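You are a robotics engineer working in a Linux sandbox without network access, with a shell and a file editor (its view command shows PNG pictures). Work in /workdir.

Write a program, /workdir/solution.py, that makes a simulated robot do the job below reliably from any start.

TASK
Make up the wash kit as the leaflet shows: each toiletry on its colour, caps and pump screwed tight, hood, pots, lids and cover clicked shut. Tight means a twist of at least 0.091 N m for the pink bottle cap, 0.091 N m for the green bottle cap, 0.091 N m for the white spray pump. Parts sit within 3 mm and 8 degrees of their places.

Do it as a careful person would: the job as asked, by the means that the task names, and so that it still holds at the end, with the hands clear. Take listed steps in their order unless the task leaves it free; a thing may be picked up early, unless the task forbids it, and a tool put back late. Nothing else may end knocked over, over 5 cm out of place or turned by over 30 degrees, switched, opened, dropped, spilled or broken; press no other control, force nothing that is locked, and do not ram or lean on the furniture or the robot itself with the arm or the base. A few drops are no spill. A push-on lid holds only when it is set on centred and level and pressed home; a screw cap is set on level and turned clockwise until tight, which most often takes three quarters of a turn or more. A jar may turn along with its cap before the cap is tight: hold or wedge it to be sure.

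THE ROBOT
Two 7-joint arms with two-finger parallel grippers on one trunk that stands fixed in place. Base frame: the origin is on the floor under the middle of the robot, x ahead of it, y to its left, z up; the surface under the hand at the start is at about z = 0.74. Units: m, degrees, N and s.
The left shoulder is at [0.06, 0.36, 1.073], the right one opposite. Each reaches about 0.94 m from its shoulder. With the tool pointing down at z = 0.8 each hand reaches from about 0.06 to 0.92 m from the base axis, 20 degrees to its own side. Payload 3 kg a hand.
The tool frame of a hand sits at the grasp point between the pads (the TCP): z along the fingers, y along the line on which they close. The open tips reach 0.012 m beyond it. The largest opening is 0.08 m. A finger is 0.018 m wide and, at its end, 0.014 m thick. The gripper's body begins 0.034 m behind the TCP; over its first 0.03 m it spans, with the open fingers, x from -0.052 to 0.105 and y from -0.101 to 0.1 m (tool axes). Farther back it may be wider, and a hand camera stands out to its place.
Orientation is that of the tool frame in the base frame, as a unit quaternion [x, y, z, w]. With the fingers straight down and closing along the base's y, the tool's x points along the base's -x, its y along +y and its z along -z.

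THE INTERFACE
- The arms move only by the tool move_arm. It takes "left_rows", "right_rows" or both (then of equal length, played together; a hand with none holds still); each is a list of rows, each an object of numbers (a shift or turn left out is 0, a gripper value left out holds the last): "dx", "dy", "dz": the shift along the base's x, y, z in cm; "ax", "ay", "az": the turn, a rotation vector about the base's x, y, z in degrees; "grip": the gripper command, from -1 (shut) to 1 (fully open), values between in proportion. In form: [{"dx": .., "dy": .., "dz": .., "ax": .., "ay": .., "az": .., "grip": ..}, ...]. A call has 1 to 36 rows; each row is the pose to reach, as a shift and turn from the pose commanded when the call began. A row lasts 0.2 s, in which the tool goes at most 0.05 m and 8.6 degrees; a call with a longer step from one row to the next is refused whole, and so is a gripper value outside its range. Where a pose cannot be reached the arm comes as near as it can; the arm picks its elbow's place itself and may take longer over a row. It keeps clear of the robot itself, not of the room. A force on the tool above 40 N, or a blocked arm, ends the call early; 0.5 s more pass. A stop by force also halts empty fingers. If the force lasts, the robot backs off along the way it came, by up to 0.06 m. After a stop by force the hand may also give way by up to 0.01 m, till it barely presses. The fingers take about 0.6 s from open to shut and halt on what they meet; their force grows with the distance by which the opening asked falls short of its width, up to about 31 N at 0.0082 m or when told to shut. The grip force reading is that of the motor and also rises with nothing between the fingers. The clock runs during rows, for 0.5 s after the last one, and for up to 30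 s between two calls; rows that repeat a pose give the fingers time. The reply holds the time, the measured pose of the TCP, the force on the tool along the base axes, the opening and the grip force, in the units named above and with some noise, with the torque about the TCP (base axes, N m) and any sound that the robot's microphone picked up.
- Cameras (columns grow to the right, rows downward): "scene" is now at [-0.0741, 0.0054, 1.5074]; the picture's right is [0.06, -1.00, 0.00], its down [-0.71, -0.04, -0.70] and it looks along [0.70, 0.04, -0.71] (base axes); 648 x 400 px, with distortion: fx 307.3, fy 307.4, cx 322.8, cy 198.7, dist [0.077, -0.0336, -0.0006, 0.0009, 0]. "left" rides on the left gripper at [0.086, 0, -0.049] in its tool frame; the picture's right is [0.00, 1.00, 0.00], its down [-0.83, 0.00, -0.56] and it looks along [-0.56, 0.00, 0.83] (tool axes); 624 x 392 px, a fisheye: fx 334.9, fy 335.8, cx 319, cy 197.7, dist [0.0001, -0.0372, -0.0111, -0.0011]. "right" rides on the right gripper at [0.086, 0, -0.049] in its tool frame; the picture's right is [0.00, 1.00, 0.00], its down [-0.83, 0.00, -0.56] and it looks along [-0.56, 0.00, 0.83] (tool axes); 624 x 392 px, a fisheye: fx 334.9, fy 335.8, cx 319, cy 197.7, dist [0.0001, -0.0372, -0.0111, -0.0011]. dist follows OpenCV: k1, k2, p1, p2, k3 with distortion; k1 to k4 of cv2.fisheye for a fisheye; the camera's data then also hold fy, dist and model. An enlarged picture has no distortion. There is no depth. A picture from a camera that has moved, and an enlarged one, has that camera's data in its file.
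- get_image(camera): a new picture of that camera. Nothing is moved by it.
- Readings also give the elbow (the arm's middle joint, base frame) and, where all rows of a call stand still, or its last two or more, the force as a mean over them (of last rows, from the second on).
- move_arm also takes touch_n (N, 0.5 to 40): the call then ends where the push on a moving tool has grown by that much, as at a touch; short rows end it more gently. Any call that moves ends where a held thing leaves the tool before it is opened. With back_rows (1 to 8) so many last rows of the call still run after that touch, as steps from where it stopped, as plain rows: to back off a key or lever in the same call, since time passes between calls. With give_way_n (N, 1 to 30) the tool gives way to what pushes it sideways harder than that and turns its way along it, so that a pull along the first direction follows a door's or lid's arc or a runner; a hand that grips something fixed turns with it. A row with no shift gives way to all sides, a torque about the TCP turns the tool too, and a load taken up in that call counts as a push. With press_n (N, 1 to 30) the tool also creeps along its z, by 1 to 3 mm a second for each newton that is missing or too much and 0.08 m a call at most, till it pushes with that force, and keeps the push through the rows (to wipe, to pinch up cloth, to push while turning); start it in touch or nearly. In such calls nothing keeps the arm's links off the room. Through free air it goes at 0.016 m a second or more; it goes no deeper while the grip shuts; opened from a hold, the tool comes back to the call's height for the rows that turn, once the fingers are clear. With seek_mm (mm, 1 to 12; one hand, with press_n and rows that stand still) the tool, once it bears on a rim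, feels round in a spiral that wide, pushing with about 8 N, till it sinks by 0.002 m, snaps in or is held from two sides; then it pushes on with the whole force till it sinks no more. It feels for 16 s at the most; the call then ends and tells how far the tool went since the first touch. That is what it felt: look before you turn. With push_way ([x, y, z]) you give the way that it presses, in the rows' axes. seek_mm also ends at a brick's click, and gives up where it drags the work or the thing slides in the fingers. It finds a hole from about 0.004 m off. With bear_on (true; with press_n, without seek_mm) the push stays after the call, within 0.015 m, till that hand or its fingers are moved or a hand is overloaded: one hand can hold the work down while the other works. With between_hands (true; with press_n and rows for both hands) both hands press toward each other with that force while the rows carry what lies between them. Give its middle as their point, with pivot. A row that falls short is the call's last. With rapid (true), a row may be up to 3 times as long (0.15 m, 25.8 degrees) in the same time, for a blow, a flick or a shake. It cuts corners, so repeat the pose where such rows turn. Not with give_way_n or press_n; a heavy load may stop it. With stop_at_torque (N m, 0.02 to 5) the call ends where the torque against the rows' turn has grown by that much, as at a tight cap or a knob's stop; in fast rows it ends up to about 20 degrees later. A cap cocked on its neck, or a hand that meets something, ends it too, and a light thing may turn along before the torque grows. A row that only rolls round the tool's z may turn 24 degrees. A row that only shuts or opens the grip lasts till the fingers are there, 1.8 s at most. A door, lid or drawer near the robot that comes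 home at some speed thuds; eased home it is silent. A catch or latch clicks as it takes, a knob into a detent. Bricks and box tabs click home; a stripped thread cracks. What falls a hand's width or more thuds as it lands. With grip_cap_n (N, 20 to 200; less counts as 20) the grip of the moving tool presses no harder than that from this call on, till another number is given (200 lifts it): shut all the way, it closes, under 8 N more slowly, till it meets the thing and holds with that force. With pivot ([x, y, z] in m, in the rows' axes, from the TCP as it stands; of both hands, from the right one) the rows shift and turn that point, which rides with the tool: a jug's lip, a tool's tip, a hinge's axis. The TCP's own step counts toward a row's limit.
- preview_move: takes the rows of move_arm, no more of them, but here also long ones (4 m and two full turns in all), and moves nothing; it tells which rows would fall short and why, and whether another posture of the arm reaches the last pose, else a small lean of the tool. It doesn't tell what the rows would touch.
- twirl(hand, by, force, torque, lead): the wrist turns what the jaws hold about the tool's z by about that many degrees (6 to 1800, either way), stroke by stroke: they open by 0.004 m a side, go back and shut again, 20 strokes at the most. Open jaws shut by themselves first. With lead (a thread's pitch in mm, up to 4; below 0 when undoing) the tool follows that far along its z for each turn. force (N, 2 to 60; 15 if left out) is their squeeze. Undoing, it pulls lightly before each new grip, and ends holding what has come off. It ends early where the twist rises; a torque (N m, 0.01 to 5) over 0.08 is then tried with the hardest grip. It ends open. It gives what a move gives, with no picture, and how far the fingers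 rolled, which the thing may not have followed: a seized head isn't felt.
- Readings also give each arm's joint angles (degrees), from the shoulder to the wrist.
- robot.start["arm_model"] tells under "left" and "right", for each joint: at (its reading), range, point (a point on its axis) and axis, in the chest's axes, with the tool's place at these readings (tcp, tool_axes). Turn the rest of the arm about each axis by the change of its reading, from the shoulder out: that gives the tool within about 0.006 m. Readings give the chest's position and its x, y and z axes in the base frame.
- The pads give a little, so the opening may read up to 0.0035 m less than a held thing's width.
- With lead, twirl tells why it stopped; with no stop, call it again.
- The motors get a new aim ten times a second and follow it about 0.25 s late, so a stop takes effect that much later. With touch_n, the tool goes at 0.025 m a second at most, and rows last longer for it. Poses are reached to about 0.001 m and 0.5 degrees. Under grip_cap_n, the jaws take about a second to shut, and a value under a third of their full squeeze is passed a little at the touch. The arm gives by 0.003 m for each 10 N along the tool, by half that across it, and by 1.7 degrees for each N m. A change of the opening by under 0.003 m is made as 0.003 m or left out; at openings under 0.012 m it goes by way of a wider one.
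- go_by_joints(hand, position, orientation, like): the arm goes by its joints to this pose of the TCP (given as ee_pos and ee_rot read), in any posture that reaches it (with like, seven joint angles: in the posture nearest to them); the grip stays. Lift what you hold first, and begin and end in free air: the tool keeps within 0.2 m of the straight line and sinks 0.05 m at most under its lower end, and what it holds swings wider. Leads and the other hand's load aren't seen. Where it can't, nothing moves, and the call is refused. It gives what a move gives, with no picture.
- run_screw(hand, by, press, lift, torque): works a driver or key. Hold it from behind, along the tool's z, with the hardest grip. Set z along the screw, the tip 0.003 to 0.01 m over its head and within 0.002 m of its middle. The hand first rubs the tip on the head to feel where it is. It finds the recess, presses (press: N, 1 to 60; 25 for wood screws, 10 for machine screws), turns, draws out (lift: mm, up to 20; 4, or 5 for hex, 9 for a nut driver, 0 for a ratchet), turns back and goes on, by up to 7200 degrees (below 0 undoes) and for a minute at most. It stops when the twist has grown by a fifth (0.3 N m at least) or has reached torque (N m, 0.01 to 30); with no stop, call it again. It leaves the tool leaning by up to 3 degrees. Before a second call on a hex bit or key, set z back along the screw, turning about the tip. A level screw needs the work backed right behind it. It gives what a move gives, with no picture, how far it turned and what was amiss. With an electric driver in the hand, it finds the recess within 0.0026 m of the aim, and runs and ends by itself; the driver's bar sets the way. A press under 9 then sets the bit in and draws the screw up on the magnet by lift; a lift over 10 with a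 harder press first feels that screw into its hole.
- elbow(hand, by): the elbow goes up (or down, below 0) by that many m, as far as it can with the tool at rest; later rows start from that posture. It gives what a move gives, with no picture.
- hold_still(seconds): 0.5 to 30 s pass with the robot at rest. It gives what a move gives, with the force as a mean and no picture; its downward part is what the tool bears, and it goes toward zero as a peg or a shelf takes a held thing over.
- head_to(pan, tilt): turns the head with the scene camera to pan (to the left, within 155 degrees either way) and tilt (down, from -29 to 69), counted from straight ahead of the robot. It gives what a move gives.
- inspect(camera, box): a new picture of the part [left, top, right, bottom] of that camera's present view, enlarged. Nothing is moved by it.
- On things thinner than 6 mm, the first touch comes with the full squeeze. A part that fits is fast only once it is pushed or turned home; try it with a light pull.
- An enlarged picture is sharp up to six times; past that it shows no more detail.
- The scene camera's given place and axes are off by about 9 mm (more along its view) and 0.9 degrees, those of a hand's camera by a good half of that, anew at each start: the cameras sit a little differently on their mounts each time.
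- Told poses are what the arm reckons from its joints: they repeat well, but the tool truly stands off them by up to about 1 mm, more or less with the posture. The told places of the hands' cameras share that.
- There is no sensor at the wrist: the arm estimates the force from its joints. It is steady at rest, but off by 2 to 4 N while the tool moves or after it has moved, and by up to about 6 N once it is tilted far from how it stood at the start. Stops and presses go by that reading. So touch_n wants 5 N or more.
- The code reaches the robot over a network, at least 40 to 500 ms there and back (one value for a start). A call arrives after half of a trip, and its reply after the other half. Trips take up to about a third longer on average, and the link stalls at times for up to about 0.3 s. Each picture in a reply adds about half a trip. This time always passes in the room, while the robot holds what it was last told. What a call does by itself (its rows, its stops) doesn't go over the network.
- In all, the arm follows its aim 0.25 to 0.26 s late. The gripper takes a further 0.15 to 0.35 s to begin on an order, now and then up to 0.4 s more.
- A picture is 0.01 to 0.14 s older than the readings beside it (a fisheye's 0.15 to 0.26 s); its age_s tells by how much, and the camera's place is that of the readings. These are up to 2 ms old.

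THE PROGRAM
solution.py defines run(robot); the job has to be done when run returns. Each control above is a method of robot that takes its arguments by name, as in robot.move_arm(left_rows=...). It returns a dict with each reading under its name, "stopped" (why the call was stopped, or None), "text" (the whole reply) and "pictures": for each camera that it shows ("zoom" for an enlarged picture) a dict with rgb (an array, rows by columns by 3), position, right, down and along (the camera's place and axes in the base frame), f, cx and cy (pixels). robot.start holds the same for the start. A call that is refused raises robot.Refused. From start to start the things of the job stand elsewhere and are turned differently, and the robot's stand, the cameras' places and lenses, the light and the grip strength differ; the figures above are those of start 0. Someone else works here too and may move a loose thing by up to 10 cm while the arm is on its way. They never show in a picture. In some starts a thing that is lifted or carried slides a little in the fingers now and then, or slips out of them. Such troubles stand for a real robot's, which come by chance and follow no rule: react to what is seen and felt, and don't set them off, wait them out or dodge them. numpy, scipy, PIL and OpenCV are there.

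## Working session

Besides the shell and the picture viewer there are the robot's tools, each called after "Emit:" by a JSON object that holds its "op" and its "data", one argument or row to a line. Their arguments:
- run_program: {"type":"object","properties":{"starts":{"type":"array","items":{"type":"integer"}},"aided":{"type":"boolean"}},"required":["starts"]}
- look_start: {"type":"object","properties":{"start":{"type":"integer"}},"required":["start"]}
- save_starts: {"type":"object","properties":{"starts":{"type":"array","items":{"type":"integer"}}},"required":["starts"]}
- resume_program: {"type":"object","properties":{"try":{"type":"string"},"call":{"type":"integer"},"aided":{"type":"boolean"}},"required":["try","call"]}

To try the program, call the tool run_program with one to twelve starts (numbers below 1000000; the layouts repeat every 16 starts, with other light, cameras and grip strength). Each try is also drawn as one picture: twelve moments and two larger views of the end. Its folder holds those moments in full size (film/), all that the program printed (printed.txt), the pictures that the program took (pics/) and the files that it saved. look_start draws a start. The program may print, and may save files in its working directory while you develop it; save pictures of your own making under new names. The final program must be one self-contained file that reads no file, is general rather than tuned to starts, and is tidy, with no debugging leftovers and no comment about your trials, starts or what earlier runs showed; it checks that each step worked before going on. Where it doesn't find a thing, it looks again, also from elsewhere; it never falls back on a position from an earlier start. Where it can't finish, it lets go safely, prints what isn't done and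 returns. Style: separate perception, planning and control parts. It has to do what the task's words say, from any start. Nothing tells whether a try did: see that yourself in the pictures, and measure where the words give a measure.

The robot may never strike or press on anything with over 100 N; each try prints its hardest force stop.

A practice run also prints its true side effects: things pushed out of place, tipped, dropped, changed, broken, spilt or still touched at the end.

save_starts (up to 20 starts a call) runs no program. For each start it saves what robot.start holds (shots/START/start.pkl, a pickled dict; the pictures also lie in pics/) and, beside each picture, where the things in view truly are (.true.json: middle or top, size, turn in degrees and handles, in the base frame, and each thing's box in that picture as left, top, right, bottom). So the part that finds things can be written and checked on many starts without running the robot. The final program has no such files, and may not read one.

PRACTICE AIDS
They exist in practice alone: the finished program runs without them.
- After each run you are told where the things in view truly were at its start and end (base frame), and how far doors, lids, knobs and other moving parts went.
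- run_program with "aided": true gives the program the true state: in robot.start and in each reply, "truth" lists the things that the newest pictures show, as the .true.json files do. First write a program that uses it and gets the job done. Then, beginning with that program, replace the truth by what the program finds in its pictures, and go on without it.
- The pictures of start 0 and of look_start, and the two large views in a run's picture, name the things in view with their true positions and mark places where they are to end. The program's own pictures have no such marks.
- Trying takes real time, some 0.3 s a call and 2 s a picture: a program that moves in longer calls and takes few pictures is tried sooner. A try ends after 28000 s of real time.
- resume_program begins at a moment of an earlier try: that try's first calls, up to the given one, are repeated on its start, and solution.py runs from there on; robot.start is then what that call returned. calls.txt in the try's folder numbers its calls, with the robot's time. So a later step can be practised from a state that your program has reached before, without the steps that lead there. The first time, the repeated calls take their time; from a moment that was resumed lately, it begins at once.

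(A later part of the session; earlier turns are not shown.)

```bash
cd /workdir; cat src/2_perception.py
```

```text
# ======================================================================================
# Perception
# ======================================================================================

TABLE_TINT = np.array([1.05, 1.0, 0.86], np.float32)
HUES = {  # hue, its tolerance, least and greatest saturation
    "pink": (340, 20, 0.22, 1.1), "soap": (0, 26, 0.10, 0.36), "green": (120, 35, 0.22, 1.1),
    "blue": (210, 22, 0.26, 1.1), "navy": (212, 26, 0.16, 1.1), "purple": (275, 30, 0.16, 1.1),
    "orange": (26, 7.5, 0.58, 1.1), "yellow": (47, 8, 0.48, 1.1),
}


def likeness(rgb, colour):
    """0 to 1: how well pixels (balanced, table brightness near 1) show a colour."""
    hsv = cv2.cvtColor(np.ascontiguousarray(rgb, np.float32), cv2.COLOR_RGB2HSV)
    hue, saturation, value = hsv[..., 0], hsv[..., 1], hsv[..., 2]
    if colour == "black":
        return ramp(value, 0.42, 0.30) * ramp(saturation * value, 0.13, 0.08)
    if colour == "white":
        return ramp(saturation, 0.155, 0.115) * ramp(value, 0.5, 0.65)
    if colour == "pale":
        return ramp(saturation, 0.3, 0.1) * ramp(value, 0.35, 0.55)
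    if colour == "paper":
        return ramp(saturation, 0.155, 0.125) * ramp(value, 0.8, 0.9)
    middle, tolerance, least, most = HUES[colour]
    like = (ramp(abs(wrap(hue - middle)), 1.2 * tolerance, 0.8 * tolerance) * ramp(value, 0.04, 0.1)
            * ramp(saturation, 0.85 * least, 1.15 * least) * ramp(saturation, most + 0.05, most - 0.05))
    return np.maximum(like, ramp(value, 0.32, 0.24) * ramp(saturation * value, 0.1, 0.06)) if colour == "navy" else like


def told_pose(picture):
    axes = np.array([picture["right"], picture["down"], picture["along"]]).T
    return make_pose(1000 * np.array(picture["position"]), Rotation.from_matrix(axes).as_matrix())


class Camera:
    """A hand's camera, with what has been learnt of its mount, lens and colour cast."""

    def __init__(self, picture, tool):
        self.lens = picture
        self.told_mount = inverse(tool) @ told_pose(picture)
        self.mount_error, self.focus, self.gain = np.eye(4), 1.0, None

    @property
    def mount(self):
        return self.told_mount @ self.mount_error

    def balance(self, rgb):
        """Learns the colour cast from a picture that is mostly table."""
        pixels = rgb.reshape(-1, 3).astype(np.float32)
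        table = pixels[(pixels.max(axis=1) < 248) & (pixels[:, 1] > 0.7 * np.median(pixels[:, 1]))
                       & (pixels[:, 2] < 0.95 * pixels[:, 1])]
        self.gain = TABLE_TINT / np.median(table / table[:, 1:2], axis=0)

    def box_round(self, tool, points):
        """The part of the fisheye picture that holds the points."""
        local = apply(inverse(tool @ self.mount), points)
        aside = np.hypot(local[:, 0], local[:, 1]) + 1e-9
        angle = np.minimum(np.arctan2(aside, local[:, 2]), 1.0)
        bent = angle * np.polyval(list(self.lens["dist"])[::-1] + [1], angle ** 2)
        pixels = local[:, :2] * (self.lens["f"] * bent / aside)[:, None] + (self.lens["cx"], self.lens["cy"])
        size = np.array(self.lens["rgb"].shape[1::-1])
        low = np.clip(pixels.min(axis=0), 0, size - 60)
        high = np.clip(np.maximum(pixels.max(axis=0), low + 60), 0, size)
        return [int(v) for v in (*low, *high)]


class View:
    """An enlarged picture, which has no distortion."""

    def __init__(self, picture, camera):
        if camera.gain is None:
            camera.balance(picture["rgb"])
        self.picture, self.camera, self.told = picture, camera, told_pose(picture)
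        image = cv2.GaussianBlur(picture["rgb"].astype(np.float32), (0, 0), 0.8) * camera.gain
        self.image = image / np.percentile(image[::4, ::4, 1], 80)
        self.size = np.array(image.shape[1::-1])
        self.centre = np.array([picture["cx"], picture["cy"]])

    @property
    def pose(self):
        return self.told @ self.camera.mount_error

    @property
    def focal(self):
        return self.picture["f"] * self.camera.focus

    def project(self, points):
        local = apply(inverse(self.pose), points)
        return self.centre + self.focal * local[..., :2] / np.maximum(local[..., 2:], 5)

    def depth(self, points):
        return apply(inverse(self.pose), points)[..., 2]

    def scale(self, point):
        """Pixels for each mm at a point."""
        return self.focal / max(self.depth(point), 5)

    def on_level(self, pixel, z):
        eye = self.pose
        ray = eye[:3, :3] @ np.r_[(np.asarray(pixel) - self.centre) / self.focal, 1]
        return eye[:3, 3] + ray * (z - eye[2, 3]) / min(ray[2], -0.05)

    def holds(self, pixels, margin=0):
        return ((pixels >= margin) & (pixels < self.size - margin)).all(axis=-1)

    def sample(self, pixels):
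        pixels = pixels.astype(np.float32)
        return cv2.remap(self.image, pixels[..., 0], pixels[..., 1], cv2.INTER_LINEAR, borderMode=cv2.BORDER_REPLICATE)

    def hidden(self, points, clutter):
        """Which of the points lie behind a cloud of other points."""
        if clutter is None or not len(points):
            return np.zeros(len(points), bool)
        cell = 2.5 * self.scale(points.mean(axis=0))
        nearest = np.full((self.size / cell).astype(int) + 1, 1e4, np.float32)
        pixels, depth = self.project(clutter), self.depth(clutter)
        seen = self.holds(pixels) & (depth > 20)
        np.minimum.at(nearest, tuple((pixels[seen] / cell).astype(int).T), depth[seen])
        nearest = cv2.morphologyEx(nearest, cv2.MORPH_OPEN, np.ones((3, 3)))
        index = (np.clip(self.project(points), 0, self.size - 1) / cell).astype(int)
        return nearest[tuple(index.T)] < self.depth(points) - 4


@dataclass
class Edges:
    """Points on a shape's outline (in its own frame), and where a picture shows them."""
    points: np.ndarray
    normals: np.ndarray
    pixels: np.ndarray
    strength: np.ndarray
    hollow: np.ndarray

    def misfit(self, view, pose):
        """How far, in mm, each point lies outside its edge in the picture."""
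        places = apply(pose, self.points)
        return ((view.project(places) - self.pixels) * self.normals).sum(axis=1) * view.depth(places) / view.focal


@dataclass
class Sighting:
    """support: the share of the expected edges that show; detail: the share that are the rims of hollows and show."""
    pose: np.ndarray
    support: float
    edges: Edges = None
    detail: float = 0.0

    @property
    def merit(self):
        return self.support + 0.5 * self.detail


def outline(view, shape, pose, clutter=None):
    """The points of a shape at which a picture should show edges, their outward normals, and what lies inside."""
    loops = []
    for k, piece in enumerate(shape.pieces + shape.frames):
        corners = piece.reshape(-1, 3)
        hull = cv2.convexHull(view.project(apply(pose, corners)).astype(np.float32), returnPoints=False)
        loops.append((corners[hull[:, 0]], shape.colour if k < len(shape.pieces) else "hollow"))
    hulls = [view.project(apply(pose, loop)).astype(np.float32) for loop, _ in loops[:len(shape.pieces)]]
    points, normals, kinds = [], [], []
    for k, (loop, kind) in enumerate(loops + shape.rims):
        length = np.linalg.norm(loop - np.roll(loop, 1, axis=0), axis=1).sum()
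        local = resample(loop, np.clip(shape.radius / 18, length / 100, length / 16))
        pixels = view.project(apply(pose, local))
        way, area = np.roll(pixels, -1, axis=0) - np.roll(pixels, 1, axis=0), cv2.contourArea(pixels.astype(np.float32), True)
        way *= np.sign(area) / (np.linalg.norm(way, axis=1)[:, None] + 1e-9)
        keep = view.holds(pixels, 4) & (k < len(loops) or area < -0.03 * cv2.arcLength(pixels.astype(np.float32), True) ** 2)
        for m, hull in enumerate(hulls if k < len(loops) else []):
            if m != k:
                keep &= [cv2.pointPolygonTest(hull, tuple(pixel), True) < -1 for pixel in pixels]
        points.append(local[keep])
        normals.append(way[keep, ::-1] * (1, -1))
        kinds += [kind] * keep.sum()
    points, normals, kinds = np.vstack(points), np.vstack(normals), np.array(kinds)
    seen = ~view.hidden(apply(pose, points), clutter)
    return points[seen], normals[seen], kinds[seen]


def edge_scores(view, pixels, normals, kinds, steps):
    """For steps along each normal: how much the picture there looks like the edge that is expected."""
    strips = view.sample(pixels[:, None] + steps[None, :, None] * normals[:, None])
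    slope = gaussian_filter1d(strips, 2, axis=1, order=1) / (uniform_filter1d(strips.max(axis=2), 9, axis=1) + 0.15)[..., None]
    scores = np.linalg.norm(slope, axis=2)
    for kind in set(kinds):
        rows = kinds == kind
        if kind == "hollow":
            scores[rows] *= slope[rows].sum(axis=2) > 0
        else:
            like = uniform_filter1d(likeness(strips[rows], "pale" if kind == "white" else kind), 5, axis=1)
            scores[rows] *= np.roll(like, 6, axis=1) * (1 - 0.7 * np.roll(like, -6, axis=1))
    scores[:, :6] = scores[:, -6:] = 0
    return np.sqrt(scores / (scores + 0.04))


def match_edges(view, shape, pose, span, clutter=None, vote=False):
    """Finds the shape's edges within span mm; with vote, round the common shift that suits most of them."""
    points, normals, kinds = outline(view, shape, pose, clutter)
    if len(points) < 12:
        return None
    pixels = view.project(apply(pose, points))
    reach = max(span * view.scale(apply(pose, shape.middle)), 2.0)
    steps = np.arange(-np.ceil(1.5 * reach) - 4, np.ceil(1.5 * reach) + 4.1, 0.5)
    scores = edge_scores(view, pixels, normals, kinds, steps)
    rows, expected = np.arange(len(points)), np.zeros(len(points))
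    if vote:
        grid = np.linspace(-reach, reach, 21)
        shifts = np.array(list(itertools.product(grid, grid)))
        broad = maximum_filter1d(scores, int(reach / 3) | 1, axis=1)
        columns = np.rint(2 * (shifts @ normals.T - steps[0])).astype(int)
        votes = (broad[rows, columns] ** 2).sum(axis=1) * (1 - 0.05 * (shifts ** 2).sum(axis=1) / reach ** 2)
        expected, reach = normals @ shifts[votes.argmax()], max(reach / 3, 2.0)
    best = (scores * np.exp(-0.5 * ((steps - expected[:, None]) / reach) ** 4)).argmax(axis=1)
    return Edges(points, normals, pixels + steps[best, None] * normals, ramp(scores[rows, best], 0.15, 0.45), kinds == "hollow")


def fit_shape(views, shape, guess, sigma, span, clutter=None, about=None):
    """Refines a pose on the edges in pictures. sigma tells how far it may shift and turn, in the frame given by about."""
    middle = apply(guess, shape.middle)
    about = guess @ upright(*shape.middle) if about is None else about
    sigma = np.array(sigma, float)
    change = np.zeros(6)

    def moved(vector):
        return about @ twist(vector) @ inverse(about) @ guess

    def misfit_at(vector):
        return np.concatenate([edges.misfit(view, moved(vector)) for view, edges in matches])

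    fine = max(0.25, *(1.0 / view.scale(middle) for view in views))
    for k, width in enumerate((span, max(span / 3, 3 * fine), 3 * fine, 2 * fine)):
        matches = [(view, edges) for view in views if (edges := match_edges(view, shape, moved(change), width, clutter, vote=k == 0))]
        if not matches:
            return Sighting(guess, 0.0)
        strength = np.concatenate([edges.strength for _, edges in matches])
        for softness in (1.0, 0.5, 0.3, 0.3):
            misfit = misfit_at(change)
            slopes = np.stack([(misfit_at(change + 0.01 * e) - misfit) / 0.01 for e in np.eye(6)], axis=1)
            weights = strength / (1 + (misfit / (softness * width)) ** 2) ** 2 * 12 * len(matches) / len(misfit) / (0.4 * fine) ** 2
            normal = slopes.T @ (slopes * weights[:, None]) + np.diag(sigma ** -2)
            change -= np.linalg.solve(normal, slopes.T @ (weights * misfit) + change / sigma ** 2)
    shown = strength * (abs(misfit_at(change)) < 1.6 * fine)
    hollow = np.concatenate([edges.hollow for _, edges in matches])
    return Sighting(moved(change), float(shown.mean()), matches[0][1], float(np.mean(shown * hollow)))


def standing(shape, shift=10.0, height=0.3):
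    """The sigma of a thing that stands on a known level. A divider may lean in its slot."""
    return shift, shift, height, 3.0 if shape in DIVIDERS else 0.05, 0.05, 10.0 if shape.period else 0.01


def silhouette(view, shape, pose, shrink):
    """A template that rewards the shape's colour inside its outline and punishes it round about."""
    hulls = [cv2.convexHull(view.project(apply(pose, piece.reshape(-1, 3))).astype(np.float32))[:, 0] * shrink
             for piece in shape.pieces]
    corner = np.floor(np.vstack(hulls).min(axis=0)) - 5
    inside = np.zeros((np.vstack(hulls).max(axis=0) - corner + 6).astype(int)[::-1], np.uint8)
    for hull in hulls:
        cv2.fillConvexPoly(inside, np.rint(16 * (hull - corner)).astype(np.int32), 1, shift=4)
    border = cv2.dilate(inside, np.ones((9, 9))) - cv2.dilate(inside, np.ones((3, 3)))
    return (inside / inside.sum() - border / border.sum()).astype(np.float32), corner


def rough_places(view, shape, level, yaws, rest=np.eye(4)):
    """Poses, best first, at which a shape that stands, or lies as rest tells, covers a patch of its colour."""
    mask = likeness(view.image, shape.colour)
    _, _, stats, centres = cv2.connectedComponentsWithStats((mask > 0.5).astype(np.uint8))
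    found = []
    for (left, top, width, height, area), centre in zip(stats[1:], centres[1:]):
        middle = view.on_level(centre, level + apply(rest, shape.middle)[2])
        extent = shape.radius * view.scale(middle)
        if area < max(12, 0.03 * extent ** 2) or view.depth(middle) > 900:
            continue
        shrink = min(1.0, max(24 / extent, 1.0 / view.scale(middle)))
        small = cv2.resize(mask, None, fx=shrink, fy=shrink, interpolation=cv2.INTER_AREA)
        options = []
        for yaw in yaws:
            pose = upright(*middle[:2], level, yaw) @ rest
            for _ in range(2):
                template, corner = silhouette(view, shape, pose, shrink)
                rim = np.array(template.shape[::-1])
                if rim.max() > 700:
                    break
                padded = cv2.copyMakeBorder(small, rim[1], rim[1], rim[0], rim[0], cv2.BORDER_CONSTANT)
                low = (np.array([left, top]) * shrink).astype(int)
                high = (np.array([left + width, top + height]) * shrink).astype(int) + 2 * rim
                response = cv2.matchTemplate(padded[low[1]:high[1], low[0]:high[0]], template, cv2.TM_CCORR)
                _, score, _, at = cv2.minMaxLoc(response)
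                anchor = apply(pose, shape.middle)
                place = view.on_level(view.project(anchor) + (low + at - rim - corner) / shrink, anchor[2])
                pose = upright(*(place - anchor)[:2]) @ pose
                if np.linalg.norm(place - anchor) < 0.3 * shape.radius:
                    options.append((score, pose))
                    break
        found += sorted(options, key=lambda option: -option[0])[:1]
    return [pose for score, pose in sorted(found, key=lambda option: -option[0]) if score > 0.3]


def detect(view, shape, level, clutter=None, most=4):
    """Sightings of a standing shape anywhere in a picture, best first."""
    yaws = np.arange(0, shape.period, 270 / shape.radius) - 90 - shape.period / 2 if shape.period else [-90]
    sightings = []
    for pose in rough_places(view, shape, level, yaws)[:most]:
        if view.holds(view.project(apply(pose, shape.corners))).mean() > 0.7:
            sightings.append(fit_shape([view], shape, pose, standing(shape), 4, clutter))
    return sorted(sightings, key=lambda sighting: -sighting.support)


def candidates(views, shape, level):
    """Distinct poses on the table, best first, at which any of the views shows a standing shape."""
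    places = []
    for sighting in sorted((s for view in views for s in detect(view, shape, level)), key=lambda s: -s.support):
        if sighting.support > 0.5 and 480 < sighting.pose[0, 3] < 1020 and all(distance(sighting.pose, p) > 5 for p in places):
            places.append(righted(sighting.pose))
    return places


def board_candidates(views, slots, level, yaws=()):
    """Poses of a board at which one of the parts in its slots is where a view shows such a part."""
    seen = {SHAPES[name]: level + slot[2, 3] for name, slot in slots.items()}
    seen = {shape: candidates(views, shape, height)[:5] for shape, height in seen.items()}
    pairs = [(slot, pose, SHAPES[name].period) for name, slot in slots.items() for pose in seen[SHAPES[name]]]
    boards = []
    for slot, pose, period in pairs:
        turns = [yaw_of(pose), yaw_of(pose) + period] if period else [
            bearing_of(other - pose) - bearing_of(other_slot - slot) for other_slot, other, _ in pairs
            if other_slot is not slot and abs(offset(other, pose) - offset(other_slot, slot)) < 5] + list(yaws)
        for board in (upright(*pose[:3, 3], yaw) @ inverse(slot) for yaw in turns):
            if all(distance(board, known) > 5 or abs(wrap(yaw_of(board) - yaw_of(known))) > 5 for known in boards):
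                boards.append(board)
    return boards


def detect_case(view, level, slack=0.3, filled=()):
    """The case, found by the pattern of its coloured dots, or of the parts in the cells that are filled."""
    dots = {}
    for colour in CELLS:
        _, _, stats, centres = cv2.connectedComponentsWithStats((likeness(view.image, colour) > 0.5).astype(np.uint8))
        places = [view.on_level(centre, level + FLOOR) for centre in centres[1:]]
        dots[colour] = [place[:2] for place, area in zip(places, stats[1:, 4]) if 200 < area / view.scale(place) ** 2 < 1200]
        if colour in filled:
            dots[colour] = [sighting.pose[:2, 3] for sighting in detect(view, SHAPES[IN_CELLS[colour]], level + FLOOR, most=2)]
    best, best_score = None, 2.7 if filled else 3.0
    for first, second in itertools.combinations(CELLS, 2):
        for a, b in itertools.product(dots[first], dots[second]):
            u, v = b - a, np.subtract(CELLS[second], CELLS[first])
            yaw = np.degrees(np.arctan2(u[1], u[0]) - np.arctan2(v[1], v[0]))
            pose = upright(*(a + b) / 2, level, yaw) @ upright(*-np.add(CELLS[first], CELLS[second]) / 2)
            score = sum(max([ramp(np.linalg.norm(apply(pose, (*cell, 0))[:2] - dot), 15, 3) for dot in dots[colour]] + [0])
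                        for colour, cell in CELLS.items())
            if score > best_score:
                best, best_score = pose, score
    if best is None:
        return None
    walls = apply(best, CASE.points)
    sigma = (10, 10, slack, 0.1 * slack, 0.1 * slack, 5)
    rough = fit_shape([view], CASE, best, sigma, 8, walls)
    return fit_shape([view], CASE, rough.pose, sigma, 2, apply(rough.pose, CASE.points))


def calibrate(camera, sightings, level, slack):
    """Adjusts a camera's mount and focus so that its views of the case agree. Returns the case's pose."""
    first = sightings[0][1].pose

    def adopt(values):
        camera.mount_error, camera.focus = twist(values[:6]), 1 + values[6] / 100
        return upright(values[7], values[8], level + slack * values[9], values[10])

    def misfits(values):
        case = adopt(values)
        return np.concatenate([s.edges.misfit(view, case) * s.edges.strength for view, s in sightings] + [values[[6, 9]]])

    values = np.r_[np.zeros(7), first[:2, 3], 0, yaw_of(first)]
    for softness in (3.0, 0.5, 0.2):
        values = least_squares(misfits, values, loss="soft_l1", f_scale=softness).x
    return adopt(values)


def showing(views, shape, pose, clutter, share=0.75):
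    """The views that have most of a shape in plain sight."""
    corners = apply(pose, shape.corners)
    return [view for view in views if (view.holds(view.project(corners)) & ~view.hidden(corners, clutter)).mean() > share]


def confirm(views, shape, pose, clutter):
    """A pose as all the views that show it agree on it, and how well they bear it out."""
    sightings = [fit_shape([view], shape, pose, standing(shape, 2), 3, clutter) for view in showing(views, shape, pose, clutter)]
    if not sightings:
        return Sighting(pose, 0.0)
    best, count = max(sightings, key=lambda sighting: sighting.support), len(sightings)
    return Sighting(best.pose, (sum(s.support for s in sightings) + 0.3) / (count + 0.5), detail=sum(s.detail for s in sightings) / count)


def by_notches(views, shape, pose):
    """A divider's pose, turned over if its notches show on the other edge."""
    def contrast(way):
        patch = np.array(list(itertools.product((-1.5, 0, 1.5), (-1, 1), (-3, 0, 3))))
        notches = apply(way, np.array(NOTCHES[shape])[:, None] + patch)
        plate = apply(way, np.array(NOTCHES[shape])[:, None] + patch + (9, 0, 0))
        return sum(abs(view.sample(view.project(notches)) - view.sample(view.project(plate))).mean() for view in views)

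    return max(pose, pose @ make_pose(2 * shape.middle, turn("x", 180)), key=contrast)


def detect_fallen(views, shape, level, clutter, guesses, case, is_free):
    """Sightings, each in two views or more, of a shape that may lie in any way, on the table or on the case."""
    def fit(among, pose, span):
        own_axis = 8.0 if shape.period else 0.01
        return fit_shape(among, whole, pose, (12, 12, 12, 10, 10, own_axis), span, clutter)

    def agreed(poses):
        for pose in poses:
            among = showing(views, whole, pose, clutter, 0.55)
            if len(among) > 1:
                sighting = fit(among, fit(among, pose, 8).pose, 2)
                if shape in DIVIDERS and tilt_of(sighting.pose) > 25:
                    sighting.pose = by_notches(among, shape, sighting.pose)
                if -3 < apply(sighting.pose, shape.points)[:, 2].min() - level < 100 and is_free(sighting.pose):
                    yield replace(sighting, support=(len(among) * sighting.support + 0.3) / (len(among) + 0.5))

    whole, seeds, guesses = uncovered(shape), [], list(guesses)
    for view, tilt in itertools.product(views, (0, *FALLS[shape].tilts)):
        yaws = np.arange(0, 360 if tilt % 180 else shape.period or 1, 400 / whole.radius)
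        for pose in rough_places(view, whole, level, yaws, resting(whole, turn("x", tilt)))[:3]:
            middle = apply(pose, whole.middle)
            ways = (pose, upright(*middle, 180) @ upright(*-middle) @ pose)[:1 + bool(tilt % 180)]
            seeds += [fit([view], way, 4) for way in ways]
            on_top = view.on_level(view.project(middle), middle[2] + RIM - FLOOR)
            if (abs(apply(inverse(case), on_top)[:2]) < CASE.box[0, 1:4:2]).all():
                guesses += [upright(*(on_top - middle)) @ way for way in ways]
    sightings = list(agreed(guesses + [seed.pose for seed in sorted(seeds, key=lambda seed: -seed.merit)[:14] if seed.support > 0.45]))
    if sightings and shape in DIVIDERS:
        best = max(sightings, key=lambda sighting: sighting.merit).pose
        sightings += agreed(upright(*apply(best, shape.middle), yaw) @ make_pose(rotation=best[:3, :3] @ turn("x", lean))
                            @ upright(*-shape.middle) for lean in (-50, 0, 50) for yaw in (-7, 0, 7))
    return sightings


def leaflet_points(views, level):
    """Points on the leaflet, which leans back behind the work: a large patch of paper white with a straight foot."""
    feet = {}
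    for view in views:
        _, labels, stats, _ = cv2.connectedComponentsWithStats((likeness(view.image, "paper")[::4, ::4] > 0.5).astype(np.uint8))
        for label in np.flatnonzero(stats[1:, 4] > 250) + 1:
            places = np.array([view.on_level(4 * pixel[::-1], level) for pixel in np.argwhere(labels == label)])
            if places[:, 0].min() > 800:
                for x, y, _ in places:
                    feet[round(y / 10)] = min(feet.get(round(y / 10), x), x)
    feet = np.array([(x, 10 * k, level) for k, x in feet.items() if x < 1080]).reshape(-1, 3)
    lines = [abs(feet[:, 0] - x - slope * feet[:, 1]) < 6 for x in range(850, 1080, 2) for slope in np.arange(-0.4, 0.4, 0.02)]
    return (feet[max(lines, key=np.sum), None] + np.linspace(0, 1, 25)[:, None] * LEAFLET_SLOPE).reshape(-1, 3)


def label_yaw(view, pose, clutter):
    """The yaw of a bottle, from the edges of its label; None if neither shows."""
    angles = np.arange(0, 360, 2.0)
    around = np.c_[np.cos(np.radians(angles)), np.sin(np.radians(angles)), 0 * angles]
    foot = pose[:3, 3]
    points = foot + 20 * around[None] + np.arange(26, 50, 2)[:, None, None] * (0, 0, 1)
    toward = view.pose[:3, 3] - foot
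    facing = around[:, :2] @ toward[:2] / np.linalg.norm(toward[:2]) > 0.4
    free = facing & ~view.hidden(points.reshape(-1, 3), clutter).reshape(points.shape[:2]) & view.holds(view.project(points))
    saturation = cv2.cvtColor(view.sample(view.project(points)), cv2.COLOR_RGB2HSV)[..., 1]
    seen = free.sum(axis=0) >= 4
    white = ramp((ramp(saturation, 0.3, 0.2) * free).sum(axis=0) / np.maximum(free.sum(axis=0), 1), 0.15, 0.45)
    if not 4 < white[seen].sum() < seen.sum() - 3:
        return None
    errors = [abs((abs(wrap(angles - centre)) < 52) - white)[seen].sum() for centre in np.arange(360)]
    return wrap(np.argmin(gaussian_filter1d(errors, 1.5, mode="wrap")) + 90.0)
```

```bash
cd /workdir; sed -n 1,400p src/3_planning.py
```

```text
# ======================================================================================
# Planning
# ======================================================================================

DOWN = np.diag([-1.0, 1.0, -1.0])
TIP, FINGER_HALF = 13.0, 9.0
CAMERA_PLACE, CAMERA_SLANT = np.array([86.0, 0.0, -49.0]), 34.06
CLEAR_HEIGHT, SINKING = NOMINAL_TABLE + 240, 55.0
UPPER_ARM, FOREARM, WRIST_OFFSET, HAND_LENGTH = 326.6, 392.8, 88.0, 207.0
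BODY = np.array([  # boxes in the tool's frame, for y > 0: x from, to; y from, to; z from, to
    (-19, 19, -102, 102, -48, -34), (-24, 24, -102, 102, -66, -48), (-32, 32, -102, 102, -126, -66),
    (-53, -24, -21, 21, -77, -39), (72, 110, -15, 15, -86, -46), (24, 91, -7, 7, -104, -68),
    (-48, 48, -48, 48, -280, -100)], float)
FINGER = np.array([(-9, 9, 0, 14, -7, 8), (-10.5, 10.5, 0, 20, -16, -7), (-10.5, 10.5, 0, 26.5, -35, -16)], float)
BODY_POINTS = surface([block(z0, z1, (x1 - x0) / 2, y1, ((x0 + x1) / 2, 0)) for x0, x1, _, y1, z0, z1 in BODY], 10)


def attitude(heading, pitch=0.0):
    """The tool's axes. At heading 0 the camera is on the robot's side; pitch turns the fingers away from it."""
    return turn("ZY", (heading, -pitch)) @ DOWN


def heading_of(tool):
    return yaw_of(tool[:3, :3] @ DOWN)


def hand_boxes(opening):
    return np.vstack([BODY, FINGER + np.array([0, 0, 1, 1, 0, 0]) * opening / 2])


def finger_points(opening, step=1.5):
    boxes = FINGER + np.array([0, 0, 1, 1, 0, 0]) * opening / 2
    points = surface([block(z0, z1 + (TIP - z1) * (z1 > 0), x1, (y1 - y0) / 2, (0, (y0 + y1) / 2)) for _, x1, y0, y1, z0, z1 in boxes], step)
    return np.vstack([points, points * (1, -1, 1)])


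def box_gaps(points, boxes):
    """The distance of each point to the nearest box; below 0 inside one."""
    gaps = np.maximum(boxes[:, 0::2] - points[:, None], points[:, None] - boxes[:, 1::2])
    return (np.linalg.norm(np.maximum(gaps, 0), axis=2) + np.minimum(gaps.max(axis=2), 0)).min(axis=1)


class Reach:
    """What an arm can do, with its elbow up."""

    def __init__(self, sign):
        self.sign, self.shoulder = sign, np.array([60.0, 360.0 * sign, 1073.0])

    def bearing(self, place):
        return np.degrees(np.arctan2(*(place - self.shoulder)[1::-1]))

    def posture(self, tool):
        """How far the wrist is from the shoulder, its roll from mid-range, its bend, and the forearm's roll."""
        axis = tool[:3, 2]
        hinge = tool[:3, 3] - HAND_LENGTH * axis - self.shoulder
        across = np.r_[hinge[:2], 0] / np.linalg.norm(hinge[:2])
        for _ in range(5):
            wrist = hinge - WRIST_OFFSET * across
            span, level = np.linalg.norm(wrist), np.linalg.norm(wrist[:2])
            corner = np.arccos(min(1.0, (span ** 2 + FOREARM ** 2 - UPPER_ARM ** 2) / (2 * span * FOREARM)))
            slope = np.arctan2(wrist[2], level) - corner - np.radians(12)
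            forearm = np.r_[np.cos(slope) * wrist[:2] / level, np.sin(slope)]
            aside = forearm - (forearm @ axis) * axis
            across = across + 2 * aside / np.linalg.norm(aside)
            across = across - (across @ axis) * axis
            across /= np.linalg.norm(across)
        roll = np.degrees(np.arctan2(across @ tool[:3, 1], -across @ tool[:3, 0]))
        outward = np.arctan2(axis[1] * forearm[0] - axis[0] * forearm[1], (axis @ forearm) * forearm[2] - axis[2])
        return span, wrap(roll - 45 * self.sign), np.degrees(np.arcsin(np.linalg.norm(aside))), np.degrees(outward)

    def cost(self, tool):
        span, roll, bend, outward = self.posture(tool)
        strains = np.array([(span - 680) / 34, (abs(roll) - 100) / 50, (25 - bend) / 16, (abs(outward) - 85) / 60])
        return 3 * (np.maximum(strains, 0) ** 2).sum() if strains.max() <= 1 else np.inf

    def passes(self, start, end):
        """Whether the wrist can follow a straight move."""
        return all(self.cost(tool) < np.inf for tool in self.between(start, end, np.linspace(0, 1, 2 + int(self.sweep(start, end)[1] / 5))))

    def unwound(self, tool):
        """The tool's heading, counted the way that the wrist turns to get there, and its lean about x and y."""
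        near = self.bearing(tool[:3, 3]) - self.posture(tool)[1] - 45 * self.sign
        lean = np.array([tool[1, 2], -tool[0, 2]]) / np.sinc(np.arccos(min(1, -tool[2, 2])) / np.pi)
        return np.r_[near + wrap(heading_of(tool) - near), np.degrees(lean)]

    def between(self, start, end, fractions):
        first, last = self.unwound(start), self.unwound(end)
        steps = [(start[:3, 3] + f * (end - start)[:3, 3], first + f * (last - first)) for f in fractions]
        return [twist((*place, *lean, 0)) @ make_pose(rotation=attitude(heading)) for place, (heading, *lean) in steps]

    def sweep(self, start, end):
        """The length of a move, and the angle that it turns."""
        turned = self.unwound(end) - self.unwound(start)
        return distance(start, end), abs(turned[0]) + np.linalg.norm(turned[1:])

    def paced(self, line, speed):
        """Poses, one for each row, that go along a line of poses, ease in and out, and sink slowly where they may meet something."""
        def duration(start, end):
            length, angle = self.sweep(start, end)
            sunk = min(start[2, 3], CLEAR_HEIGHT) - min(end[2, 3], CLEAR_HEIGHT)
            return max(length / speed * 5, sunk / SINKING * 5, angle / 7.5) + 1e-6

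        rows = np.cumsum([0, *map(duration, line, line[1:])])
        count = int(np.ceil(rows[-1] + 1.05)) if rows[-1] > 0.002 else 0
        pace = np.minimum(np.minimum(np.arange(1, count + 1), np.arange(count, 0, -1)), 2.0)
        at = np.interp(np.cumsum(pace) / max(pace.sum(), 1) * rows[-1], rows, np.arange(len(line)))
        return [self.between(line[k], line[k + 1], [f - k])[0] for k, f in zip(np.minimum(at, len(line) - 2).astype(int), at)]


class Obstacles:
    """Points on things, and the table."""

    def __init__(self, points, table):
        self.points, self.table = points, table

    def near(self, place, radius):
        return Obstacles(self.points[np.linalg.norm(self.points[:, :2] - place[:2], axis=1) < radius], self.table)

    def gap(self, frame, boxes, enough=30.0):
        """How far boxes in a frame (mirrored in its y) are from the nearest thing."""
        up = frame[2, :3] * (1, -np.sign(frame[2, 1]), 1)
        lowest = frame[2, 3] + np.minimum(boxes[:, 0::2] * up, boxes[:, 1::2] * up).sum(axis=1).min()
        local = apply(inverse(frame), self.points[self.points[:, 2] > lowest - enough])
        local[:, 1] = abs(local[:, 1])
        local = local[((local > boxes[:, 0::2].min(axis=0) - enough) & (local < boxes[:, 1::2].max(axis=0) + enough)).all(axis=1)]
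        return min(box_gaps(local, boxes).min(initial=enough), lowest - self.table)

    def hand_gap(self, tool, opening, lifts=(0,), enough=8.0):
        """The least room round the hand as it comes straight down to a pose."""
        boxes, least = hand_boxes(opening), enough
        for lift in lifts:
            least = min(least, self.gap(raised(tool, lift), boxes, enough))
            if least < 0:
                break
        return least

    def relief(self, margin):
        """A function that tells how high things stand within a margin of places, (x, y)."""
        def cells(places):
            return tuple(np.clip((places[..., k] - low) / 4, 0, 399).astype(int) for k, low in enumerate((0, -800)))

        heights = np.full((400, 400), self.table, np.float32)
        np.maximum.at(heights, cells(self.points), self.points[:, 2])
        heights = cv2.dilate(heights, cv2.getStructuringElement(cv2.MORPH_ELLIPSE, (margin // 2 + 1,) * 2))
        return lambda places: heights[cells(places)]

    def shade(self, eye, points):
        """The share of the points that cannot be seen from a place."""
        rays = points - eye
        lengths = np.linalg.norm(rays, axis=1)
        along = (self.points - eye) @ (rays / lengths[:, None]).T
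        aside = ((self.points - eye) ** 2).sum(axis=1)[:, None] - along ** 2
        return ((aside < 9) & (along > 0) & (along < lengths - 5)).any(axis=0).mean()


def cheapest(options, cost, most=1):
    """The best of (least cost, option) pairs by a further cost, which is worked out only where it can matter."""
    best = []
    for least, option in sorted(options, key=lambda pair: pair[0]):
        if least == np.inf or len(best) >= most and least >= best[most - 1][0]:
            break
        best = sorted(best + [(least + cost(option), option)], key=lambda pair: pair[0])
    return [pair for pair in best[:most] if pair[0] < np.inf]


def room_cost(gap, wanted=6.0, least=0.5):
    return 12 * ramp(gap, wanted, 0) ** 2 if gap >= least else np.inf


def viewpoint(target, heading, slant, span):
    """The tool's pose at which its camera looks at a point, slant degrees off the vertical."""
    axes = attitude(heading, slant - CAMERA_SLANT)
    along = np.array([-np.sin(np.radians(CAMERA_SLANT)), 0, np.cos(np.radians(CAMERA_SLANT))])
    return make_pose(target - axes @ (span * along + CAMERA_PLACE), axes)


def plan_look(reach, obstacles, points, heading, slant, span, screens=None, wanted=None):
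    """A free pose, near the one asked for, that faces the points and sees the wanted ones past the screens."""
    target, wanted = (points.min(axis=0) + points.max(axis=0)) / 2, points if wanted is None else wanted
    obstacles, screens = obstacles.near(target, span + 250), (screens or obstacles).near(target, span)
    options = []
    for swing, lean, farther in itertools.product(range(-180, 180, 20), (0, -12, 10, 22), (0, 35, 80)):
        tool = viewpoint(target, heading + swing, slant + lean, span + farther)
        options.append((abs(swing) / 40 + abs(lean) / 12 + farther / 50 + reach.cost(tool), tool))

    def cost(tool):
        return (room_cost(obstacles.hand_gap(tool, 80, enough=18), 18, 10)
                + 8 * screens.shade(apply(tool, CAMERA_PLACE), wanted[::max(1, len(wanted) // 16)]))

    best = cheapest(options, cost)
    if not best:
        raise Trouble("there is no place to look from")
    return best[0][1]


def plan_way(reach, obstacles, start, end, opening, margin=12.0):
    """Up, across and down with an empty hand. One that goes far stays above anything that may stand on the table."""
    def clear(tool):
        return obstacles.hand_gap(tool, opening, enough=margin) >= margin

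    length, angle = reach.sweep(start, end)
    if offset(start, end) > 150:
        obstacles = Obstacles(obstacles.points, obstacles.table + TUBE.height)
    fractions = np.linspace(0, 1, int(max(length / 20, angle / 10)) + 2)
    low = min(start[2, 3], end[2, 3])
    for height in np.arange(low, low + 330, 10):
        corners = [raised(pose, max(height - pose[2, 3], 0)) for pose in (start, end)]
        if all(map(clear, corners)) and all(map(clear, reach.between(*corners, fractions))):
            return corners + [end]
    raise Trouble("there is no free way")


SWERVES = [np.zeros(2)] + [far * turn("z", angle)[:2, 0] for far in (110, 230) for angle in range(0, 360, 45)]


def plan_carry(reach, obstacles, start, end, opening, load):
    """Up, along a curve and down with a load, given as points in the tool's frame. The curve keeps it low
    and over the bare table as far as it can."""
    def profile(places):
        steps = np.linalg.norm(np.gradient(places, axis=0), axis=1)
        needed = (near(places[:, None] + swept[..., :2]) + 14 - swept[..., 2]).max(axis=1)
        needed[[0, -1]] = np.maximum(needed[[0, -1]] + (6, 0), (start[2, 3], end[2, 3]))
        heights = (needed - 1.5 * abs(steps.cumsum() - steps.cumsum()[:, None])).max(axis=1)
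        lengths = np.maximum(np.hypot(steps, np.gradient(heights)), 3 * angle / len(places))
        lengths[[0, -1]] += 0.4 * (heights[[0, -1]] - (start[2, 3], end[2, 3]))
        risks = (0.25 + ramp(heights + underside[:, 2] - obstacles.table, 10, 80) + 3 * ramp(places[:, 0], 570, 520)
                 + 1.2 * (around(places + underside[:, :2]) > obstacles.table + 5))
        return lengths @ risks if steps.max() < 16 else np.inf, np.c_[places, heights]

    def tools(line):
        return [make_pose(place, axes) for place, axes in zip(line, rotations)]

    length, angle = reach.sweep(start, end)
    along = np.linspace(0, 1, int(min(8 + length / 5 + angle / 5, 90)))[:, None]
    rotations = np.array([tool[:3, :3] for tool in reach.between(start, end, along[:, 0])])
    swept = np.vstack([BODY_POINTS, finger_points(opening, 7), load[::4]]).astype(np.float32) @ rotations.transpose(0, 2, 1).astype(np.float32)
    underside = np.c_[rotations[:, :2] @ load.mean(axis=0), (rotations[:, 2] @ load.T).min(axis=1)]
    near, around = obstacles.relief(20), obstacles.relief(36)
    straight = start[:2, 3] + along * (end - start)[:2, 3]
    curves = [straight + 3 * along * (1 - along) * ((1 - along) * first + along * last) for first in SWERVES for last in SWERVES]
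    _, line = cheapest([profile(curve.astype(np.float32)) for curve in curves],
                       lambda line: 10 * np.minimum([reach.cost(tool) for tool in tools(line)[::4]], 50).sum())[0]
    return tools(line)[0], tools(line), end


@dataclass
class Hold:
    """A way to take a thing. spots: where the fingertips come down to, in its own frame; turns: headings
    of the hand in that frame; drop: how far above its seat it has to be let go for the fingers to fit;
    grope: how much deeper the fingers go, so that they surely bear on what is round a thing that stands out little."""
    width: float
    spots: tuple
    turns: tuple = (0,)
    pitches: tuple = (0,)
    drop: float = 0.0
    play: float = 14.0
    squeeze: float = 5.5
    release: float = 7.0
    risk: float = 0.0
    grope: float = 0.0


ANY_TURN = tuple(range(0, 360, 15))
LEANS = (0, 15, -15, 25, -25, 35, -35, 45, -45)
WALL_HOLDS = [Hold(3, ((0, -53.5, 16), (-54, -53.5, 16), (54, -53.5, 16)), (0, 180), (0, 15, -15), play=16),
              Hold(3, ((-80.5, -27, 16), (80.5, -27, 16), (-80.5, 27, 16), (80.5, 27, 16)), (90, 270), (0, 15, -15), play=16)]
RACK_HOLDS = [Hold(4, ((0, 0, 8),), (0, 180), (0, 15, -15))]
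HOLDS = {
    **{SHAPES[f"{colour} bottle"]: [Hold(20, ((0, 0, 63.5),), ANY_TURN, (0, 15, -15, 25, -25))] for colour in ("pink", "green", "blue")},
    **{SHAPES[f"{colour} cap"]: [Hold(27.4, ((0, 0, 6),), squeeze=10)] for colour in ("pink", "green")},
    SHAPES["hood"]: [Hold(23.6, ((0, 0, 7),))],
    SHAPES["orange pot"]: [Hold(43, ((0, 0, 15),), pitches=LEANS, drop=6, squeeze=4)],
    SHAPES["purple pot"]: [Hold(43, ((0, 0, 9),), pitches=LEANS, squeeze=4)],
    SHAPES["pot lid"]: [Hold(43.4, ((0, 0, 2.5),), pitches=LEANS)],
    NOZZLE: [Hold(20, ((0, 0, 7),)), Hold(20, ((0, 0, 6.5),), pitches=LEANS[1:7], risk=5)],
    PUMP: [Hold(27.4, ((0, 0, 56),), squeeze=10)],
    HOLDER: [Hold(40.6, ((0, 0, 10),), pitches=LEANS, drop=11)],
    SOAP: [Hold(32.8, ((0, 0, 12.5),), pitches=LEANS, drop=6.5)]
    + [Hold(32.8, ((-side * back, 0, z),), pitches=(side * lean,), drop=19 - z)
       for side in (1, -1) for lean, back, z in ((15, 16, 9), (25, 16, 7), (35, 14, 7))],
    SOAP_LID: [Hold(45.5, ((-side * back, 0, 7.3),), pitches=(side * 15, side * 22), drop=5, squeeze=3, release=0, risk=1.5 * (back - 19))
               for side in (1, -1) for back in (19, 20.5, 22, 23.5, 25)],
    TUBE: [Hold(2.5, ((0, 0, 83),), (0, 180), (0, 15, -15), play=20)],
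    COVER: [Hold(14.5, ((0, 0, 100.5),), play=20, squeeze=10), Hold(58, ((0, 0, 100.5),), (90,), LEANS[1:], squeeze=10)],
    LONG_DIVIDER: [Hold(4, ((0, 0, 8), (14, 0, 8), (-14, 0, 8)), pitches=(0, 15, -15))],
    SHORT_DIVIDER: [Hold(4, ((-15, 0, 8), (15, 0, 8), (-30, 0, 8), (30, 0, 8)), pitches=(0, 15, -15))],
}
TABLE_HOLDS = {  # what may stand far off can also be taken across its corners
    SOAP: [Hold(32.8, ((0, 0, 8),), pitches=LEANS)],
    SOAP_LID: [Hold(46.2, ((0, 0, 6),), pitches=LEANS), Hold(57, ((0, 0, 6),), (45,), LEANS, risk=3)],
    COVER: HOLDS[COVER] + [Hold(59, ((0, 0, 100.5),), (77, 90, 103), LEANS + (55, -55), squeeze=10, risk=3)],
}
APPROACH = (0, 12, 25, 40, 60, 85)
PAD_SPOTS = ((0, 3), (0, 8), (5, 8), (-5, 8))  # x and z in the tool's frame
GROPE = 2.5
MEETING = (620, 0, 920)  # where one hand passes a thing to the other
ROOM_FOR_SOAP_LID = upright(-3.2, 3.2)  # the pots wait there, off the middle of their cell


@dataclass
class Transfer:
    """grasp: the tool in the thing's frame; spins: the turns about its axis that are applied at its source and goal."""
    hold: Hold
    grasp: np.ndarray
    spins: tuple


def table_holds(shape):
    """The holds by which a thing is moved about on the open table."""
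    return TABLE_HOLDS.get(shape) or [replace(hold, drop=0, pitches=LEANS) for hold in HOLDS[shape]]


def fingertips_at(point, heading, pitch):
    """The tool's pose at which the lowest edge of the fingers is at a point."""
    axes = attitude(heading, pitch)
    corner = axes @ (FINGER_HALF * np.sign(pitch), 0, TIP)
    contact = axes @ (0.7 * FINGER_HALF * np.clip(pitch / 25, -1, 1), 0, TIP)
    return make_pose(point - np.r_[contact[:2], corner[2]], axes)


def best_spin(reach, obstacles, pose, period, grasp, opening, like=None):
    """Of the turns that leave a thing looking the same, the one at which a grasp is easiest, after its cost.
    like: a pose of the tool from which it should not have to turn far."""
    def tool(spin):
        return pose @ upright(yaw=spin) @ grasp

    def turning(spin):
        return abs(wrap(heading_of(tool(spin)) - reach.bearing(pose[:3, 3]))) / 200 if like is None else reach.sweep(like, tool(spin))[1] / 90

    options = [(reach.cost(tool(spin)) + turning(spin), spin) for spin in range(0, 360, period or 15)]
    best = cheapest(options, lambda spin: room_cost(obstacles.hand_gap(tool(spin), opening, APPROACH)))
    return best[0] if best else (np.inf, 0)


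def plan_transfers(reach, obstacles, source, goal, period, holds, most):
    """Ways to take a thing from one pose to another, each after its cost, best first."""
    options = [(abs(pitch) / 15 + hold.drop / 5 + hold.risk + k / 2, Transfer(hold, fingertips_at(np.array(spot), heading, pitch), ()))
               for hold in holds for k, spot in enumerate(hold.spots) for heading in hold.turns for pitch in hold.pitches]
    at_source, at_goal = obstacles.near(source[:3, 3], 330), obstacles.near(goal[:3, 3], 330)

    def cost(way):
        put = best_spin(reach, at_goal, raised(goal, way.hold.drop), period, way.grasp, way.hold.width + way.hold.release)
        if put[0] == np.inf:
            return np.inf
        take = best_spin(reach, at_source, source, period, way.grasp, way.hold.width + way.hold.play, goal @ upright(yaw=put[1]) @ way.grasp)
        way.spins = take[1], put[1]
        return take[0] + put[0] + (period > 0 and take[1] != put[1])

    return cheapest(options, cost, most)


def taking_cost(reach, obstacles, tool, opening):
    """The cost of coming down to a pose with the very tips of the fingers clear."""
    cost = reach.cost(tool)
    if cost == np.inf or obstacles.hand_gap(tool @ upright(z=TIP - FINGER[0, 5]), opening) < 0.3:
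        return np.inf
    return cost + room_cost(obstacles.hand_gap(tool, opening, APPROACH), 4, 0.8) / 3


def fallen_grasps(reach, obstacles, shape, pose):
    """Ways, each after its cost, to take a fallen thing with the fingers closing level and square to its axis."""
    sides = sorted(range(0, 360, shape.period or 10), key=lambda side: abs((pose @ upright(yaw=side))[2, 1]))
    sides = [90, 270] if shape is TUBE else range(0, 360, shape.period or 30) if abs(pose[2, 2]) > 0.99 else sides[:2]
    obstacles, ways = obstacles.near(pose[:3, 3], 330), []
    for side, (height, width), pitch, (x, z) in itertools.product(sides, FALLS[shape].waists, range(0, 360, 6), PAD_SPOTS):
        grasp = upright(z=height, yaw=side) @ make_pose(rotation=attitude(0, pitch)) @ upright(-x, 0, -z)
        if (pose @ grasp)[2, 2] < -0.4 and box_gaps(apply(inverse(grasp), shape.points[::5]), BODY).min() > 1.5:
            for play in (14, 6):
                cost = taking_cost(reach, obstacles, pose @ grasp, width + play) + (abs(x) + z) / 6 + (14 - play) / 3
                if cost < np.inf:
                    ways.append((cost, side, Transfer(Hold(width, (), play=play, squeeze=4.5), grasp, (0, 0))))
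                    break
    return sorted(ways, key=lambda way: way[0])


def plan_righting(reach, obstacles, shape, pose, spots):
    """Ways to turn a fallen thing onto its foot at one of some spots, or onto its side if it is upside down:
    (transfer, goal), best first. The hand turns about the line on which its fingers close."""
    def cost(option):
        way, lean, spot = option["way"], option["lean"], option["spot"]
        room, option["spin"] = best_spin(reach, obstacles, raised(spot, way.hold.drop), 0, lean @ way.grasp,
                                         way.hold.width + way.hold.release, pose @ way.grasp)
        put = spot @ upright(yaw=option["spin"]) @ lean @ way.grasp
        return room if room < np.inf and reach.passes(pose @ way.grasp, put) else np.inf

    fall, table, options = FALLS[shape], Obstacles(np.zeros((0, 3)), obstacles.table), []
    obstacles = obstacles.near(pose[:3, 3], 600)
    tilts, slack = ((0,), fall.steady) if tilt_of(pose) < 125 else ((fall.tilts[0], -fall.tilts[0]), 16)
    for least, side, way in fallen_grasps(reach, obstacles, shape, pose):
        for tilt, left in itertools.product(tilts, (0, 0.5, -0.5, 1, -1) if slack else (0,)):
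            lean = resting(shape, turn("zy", (-side, tilt + left * slack)))
            tool = spots[0] @ lean @ way.grasp
            drop = max(0, 0.4 * fall.drop - table.hand_gap(tool @ upright(z=TIP - FINGER[0, 5]), 0))
            if drop < fall.drop and tool[2, 2] < -0.3:
                dropping = replace(way, hold=replace(way.hold, drop=drop))
                options += [(least + 3 * abs(left) + 4 * drop / fall.drop + k, dict(way=dropping, lean=lean, spot=spot))
                            for k, spot in enumerate(spots)]
    best = cheapest(sorted(options, key=lambda option: option[0])[:300], cost, 6)
    return [(option["way"], option["spot"] @ upright(yaw=option["spin"]) @ option["lean"]) for _, option in best]
```

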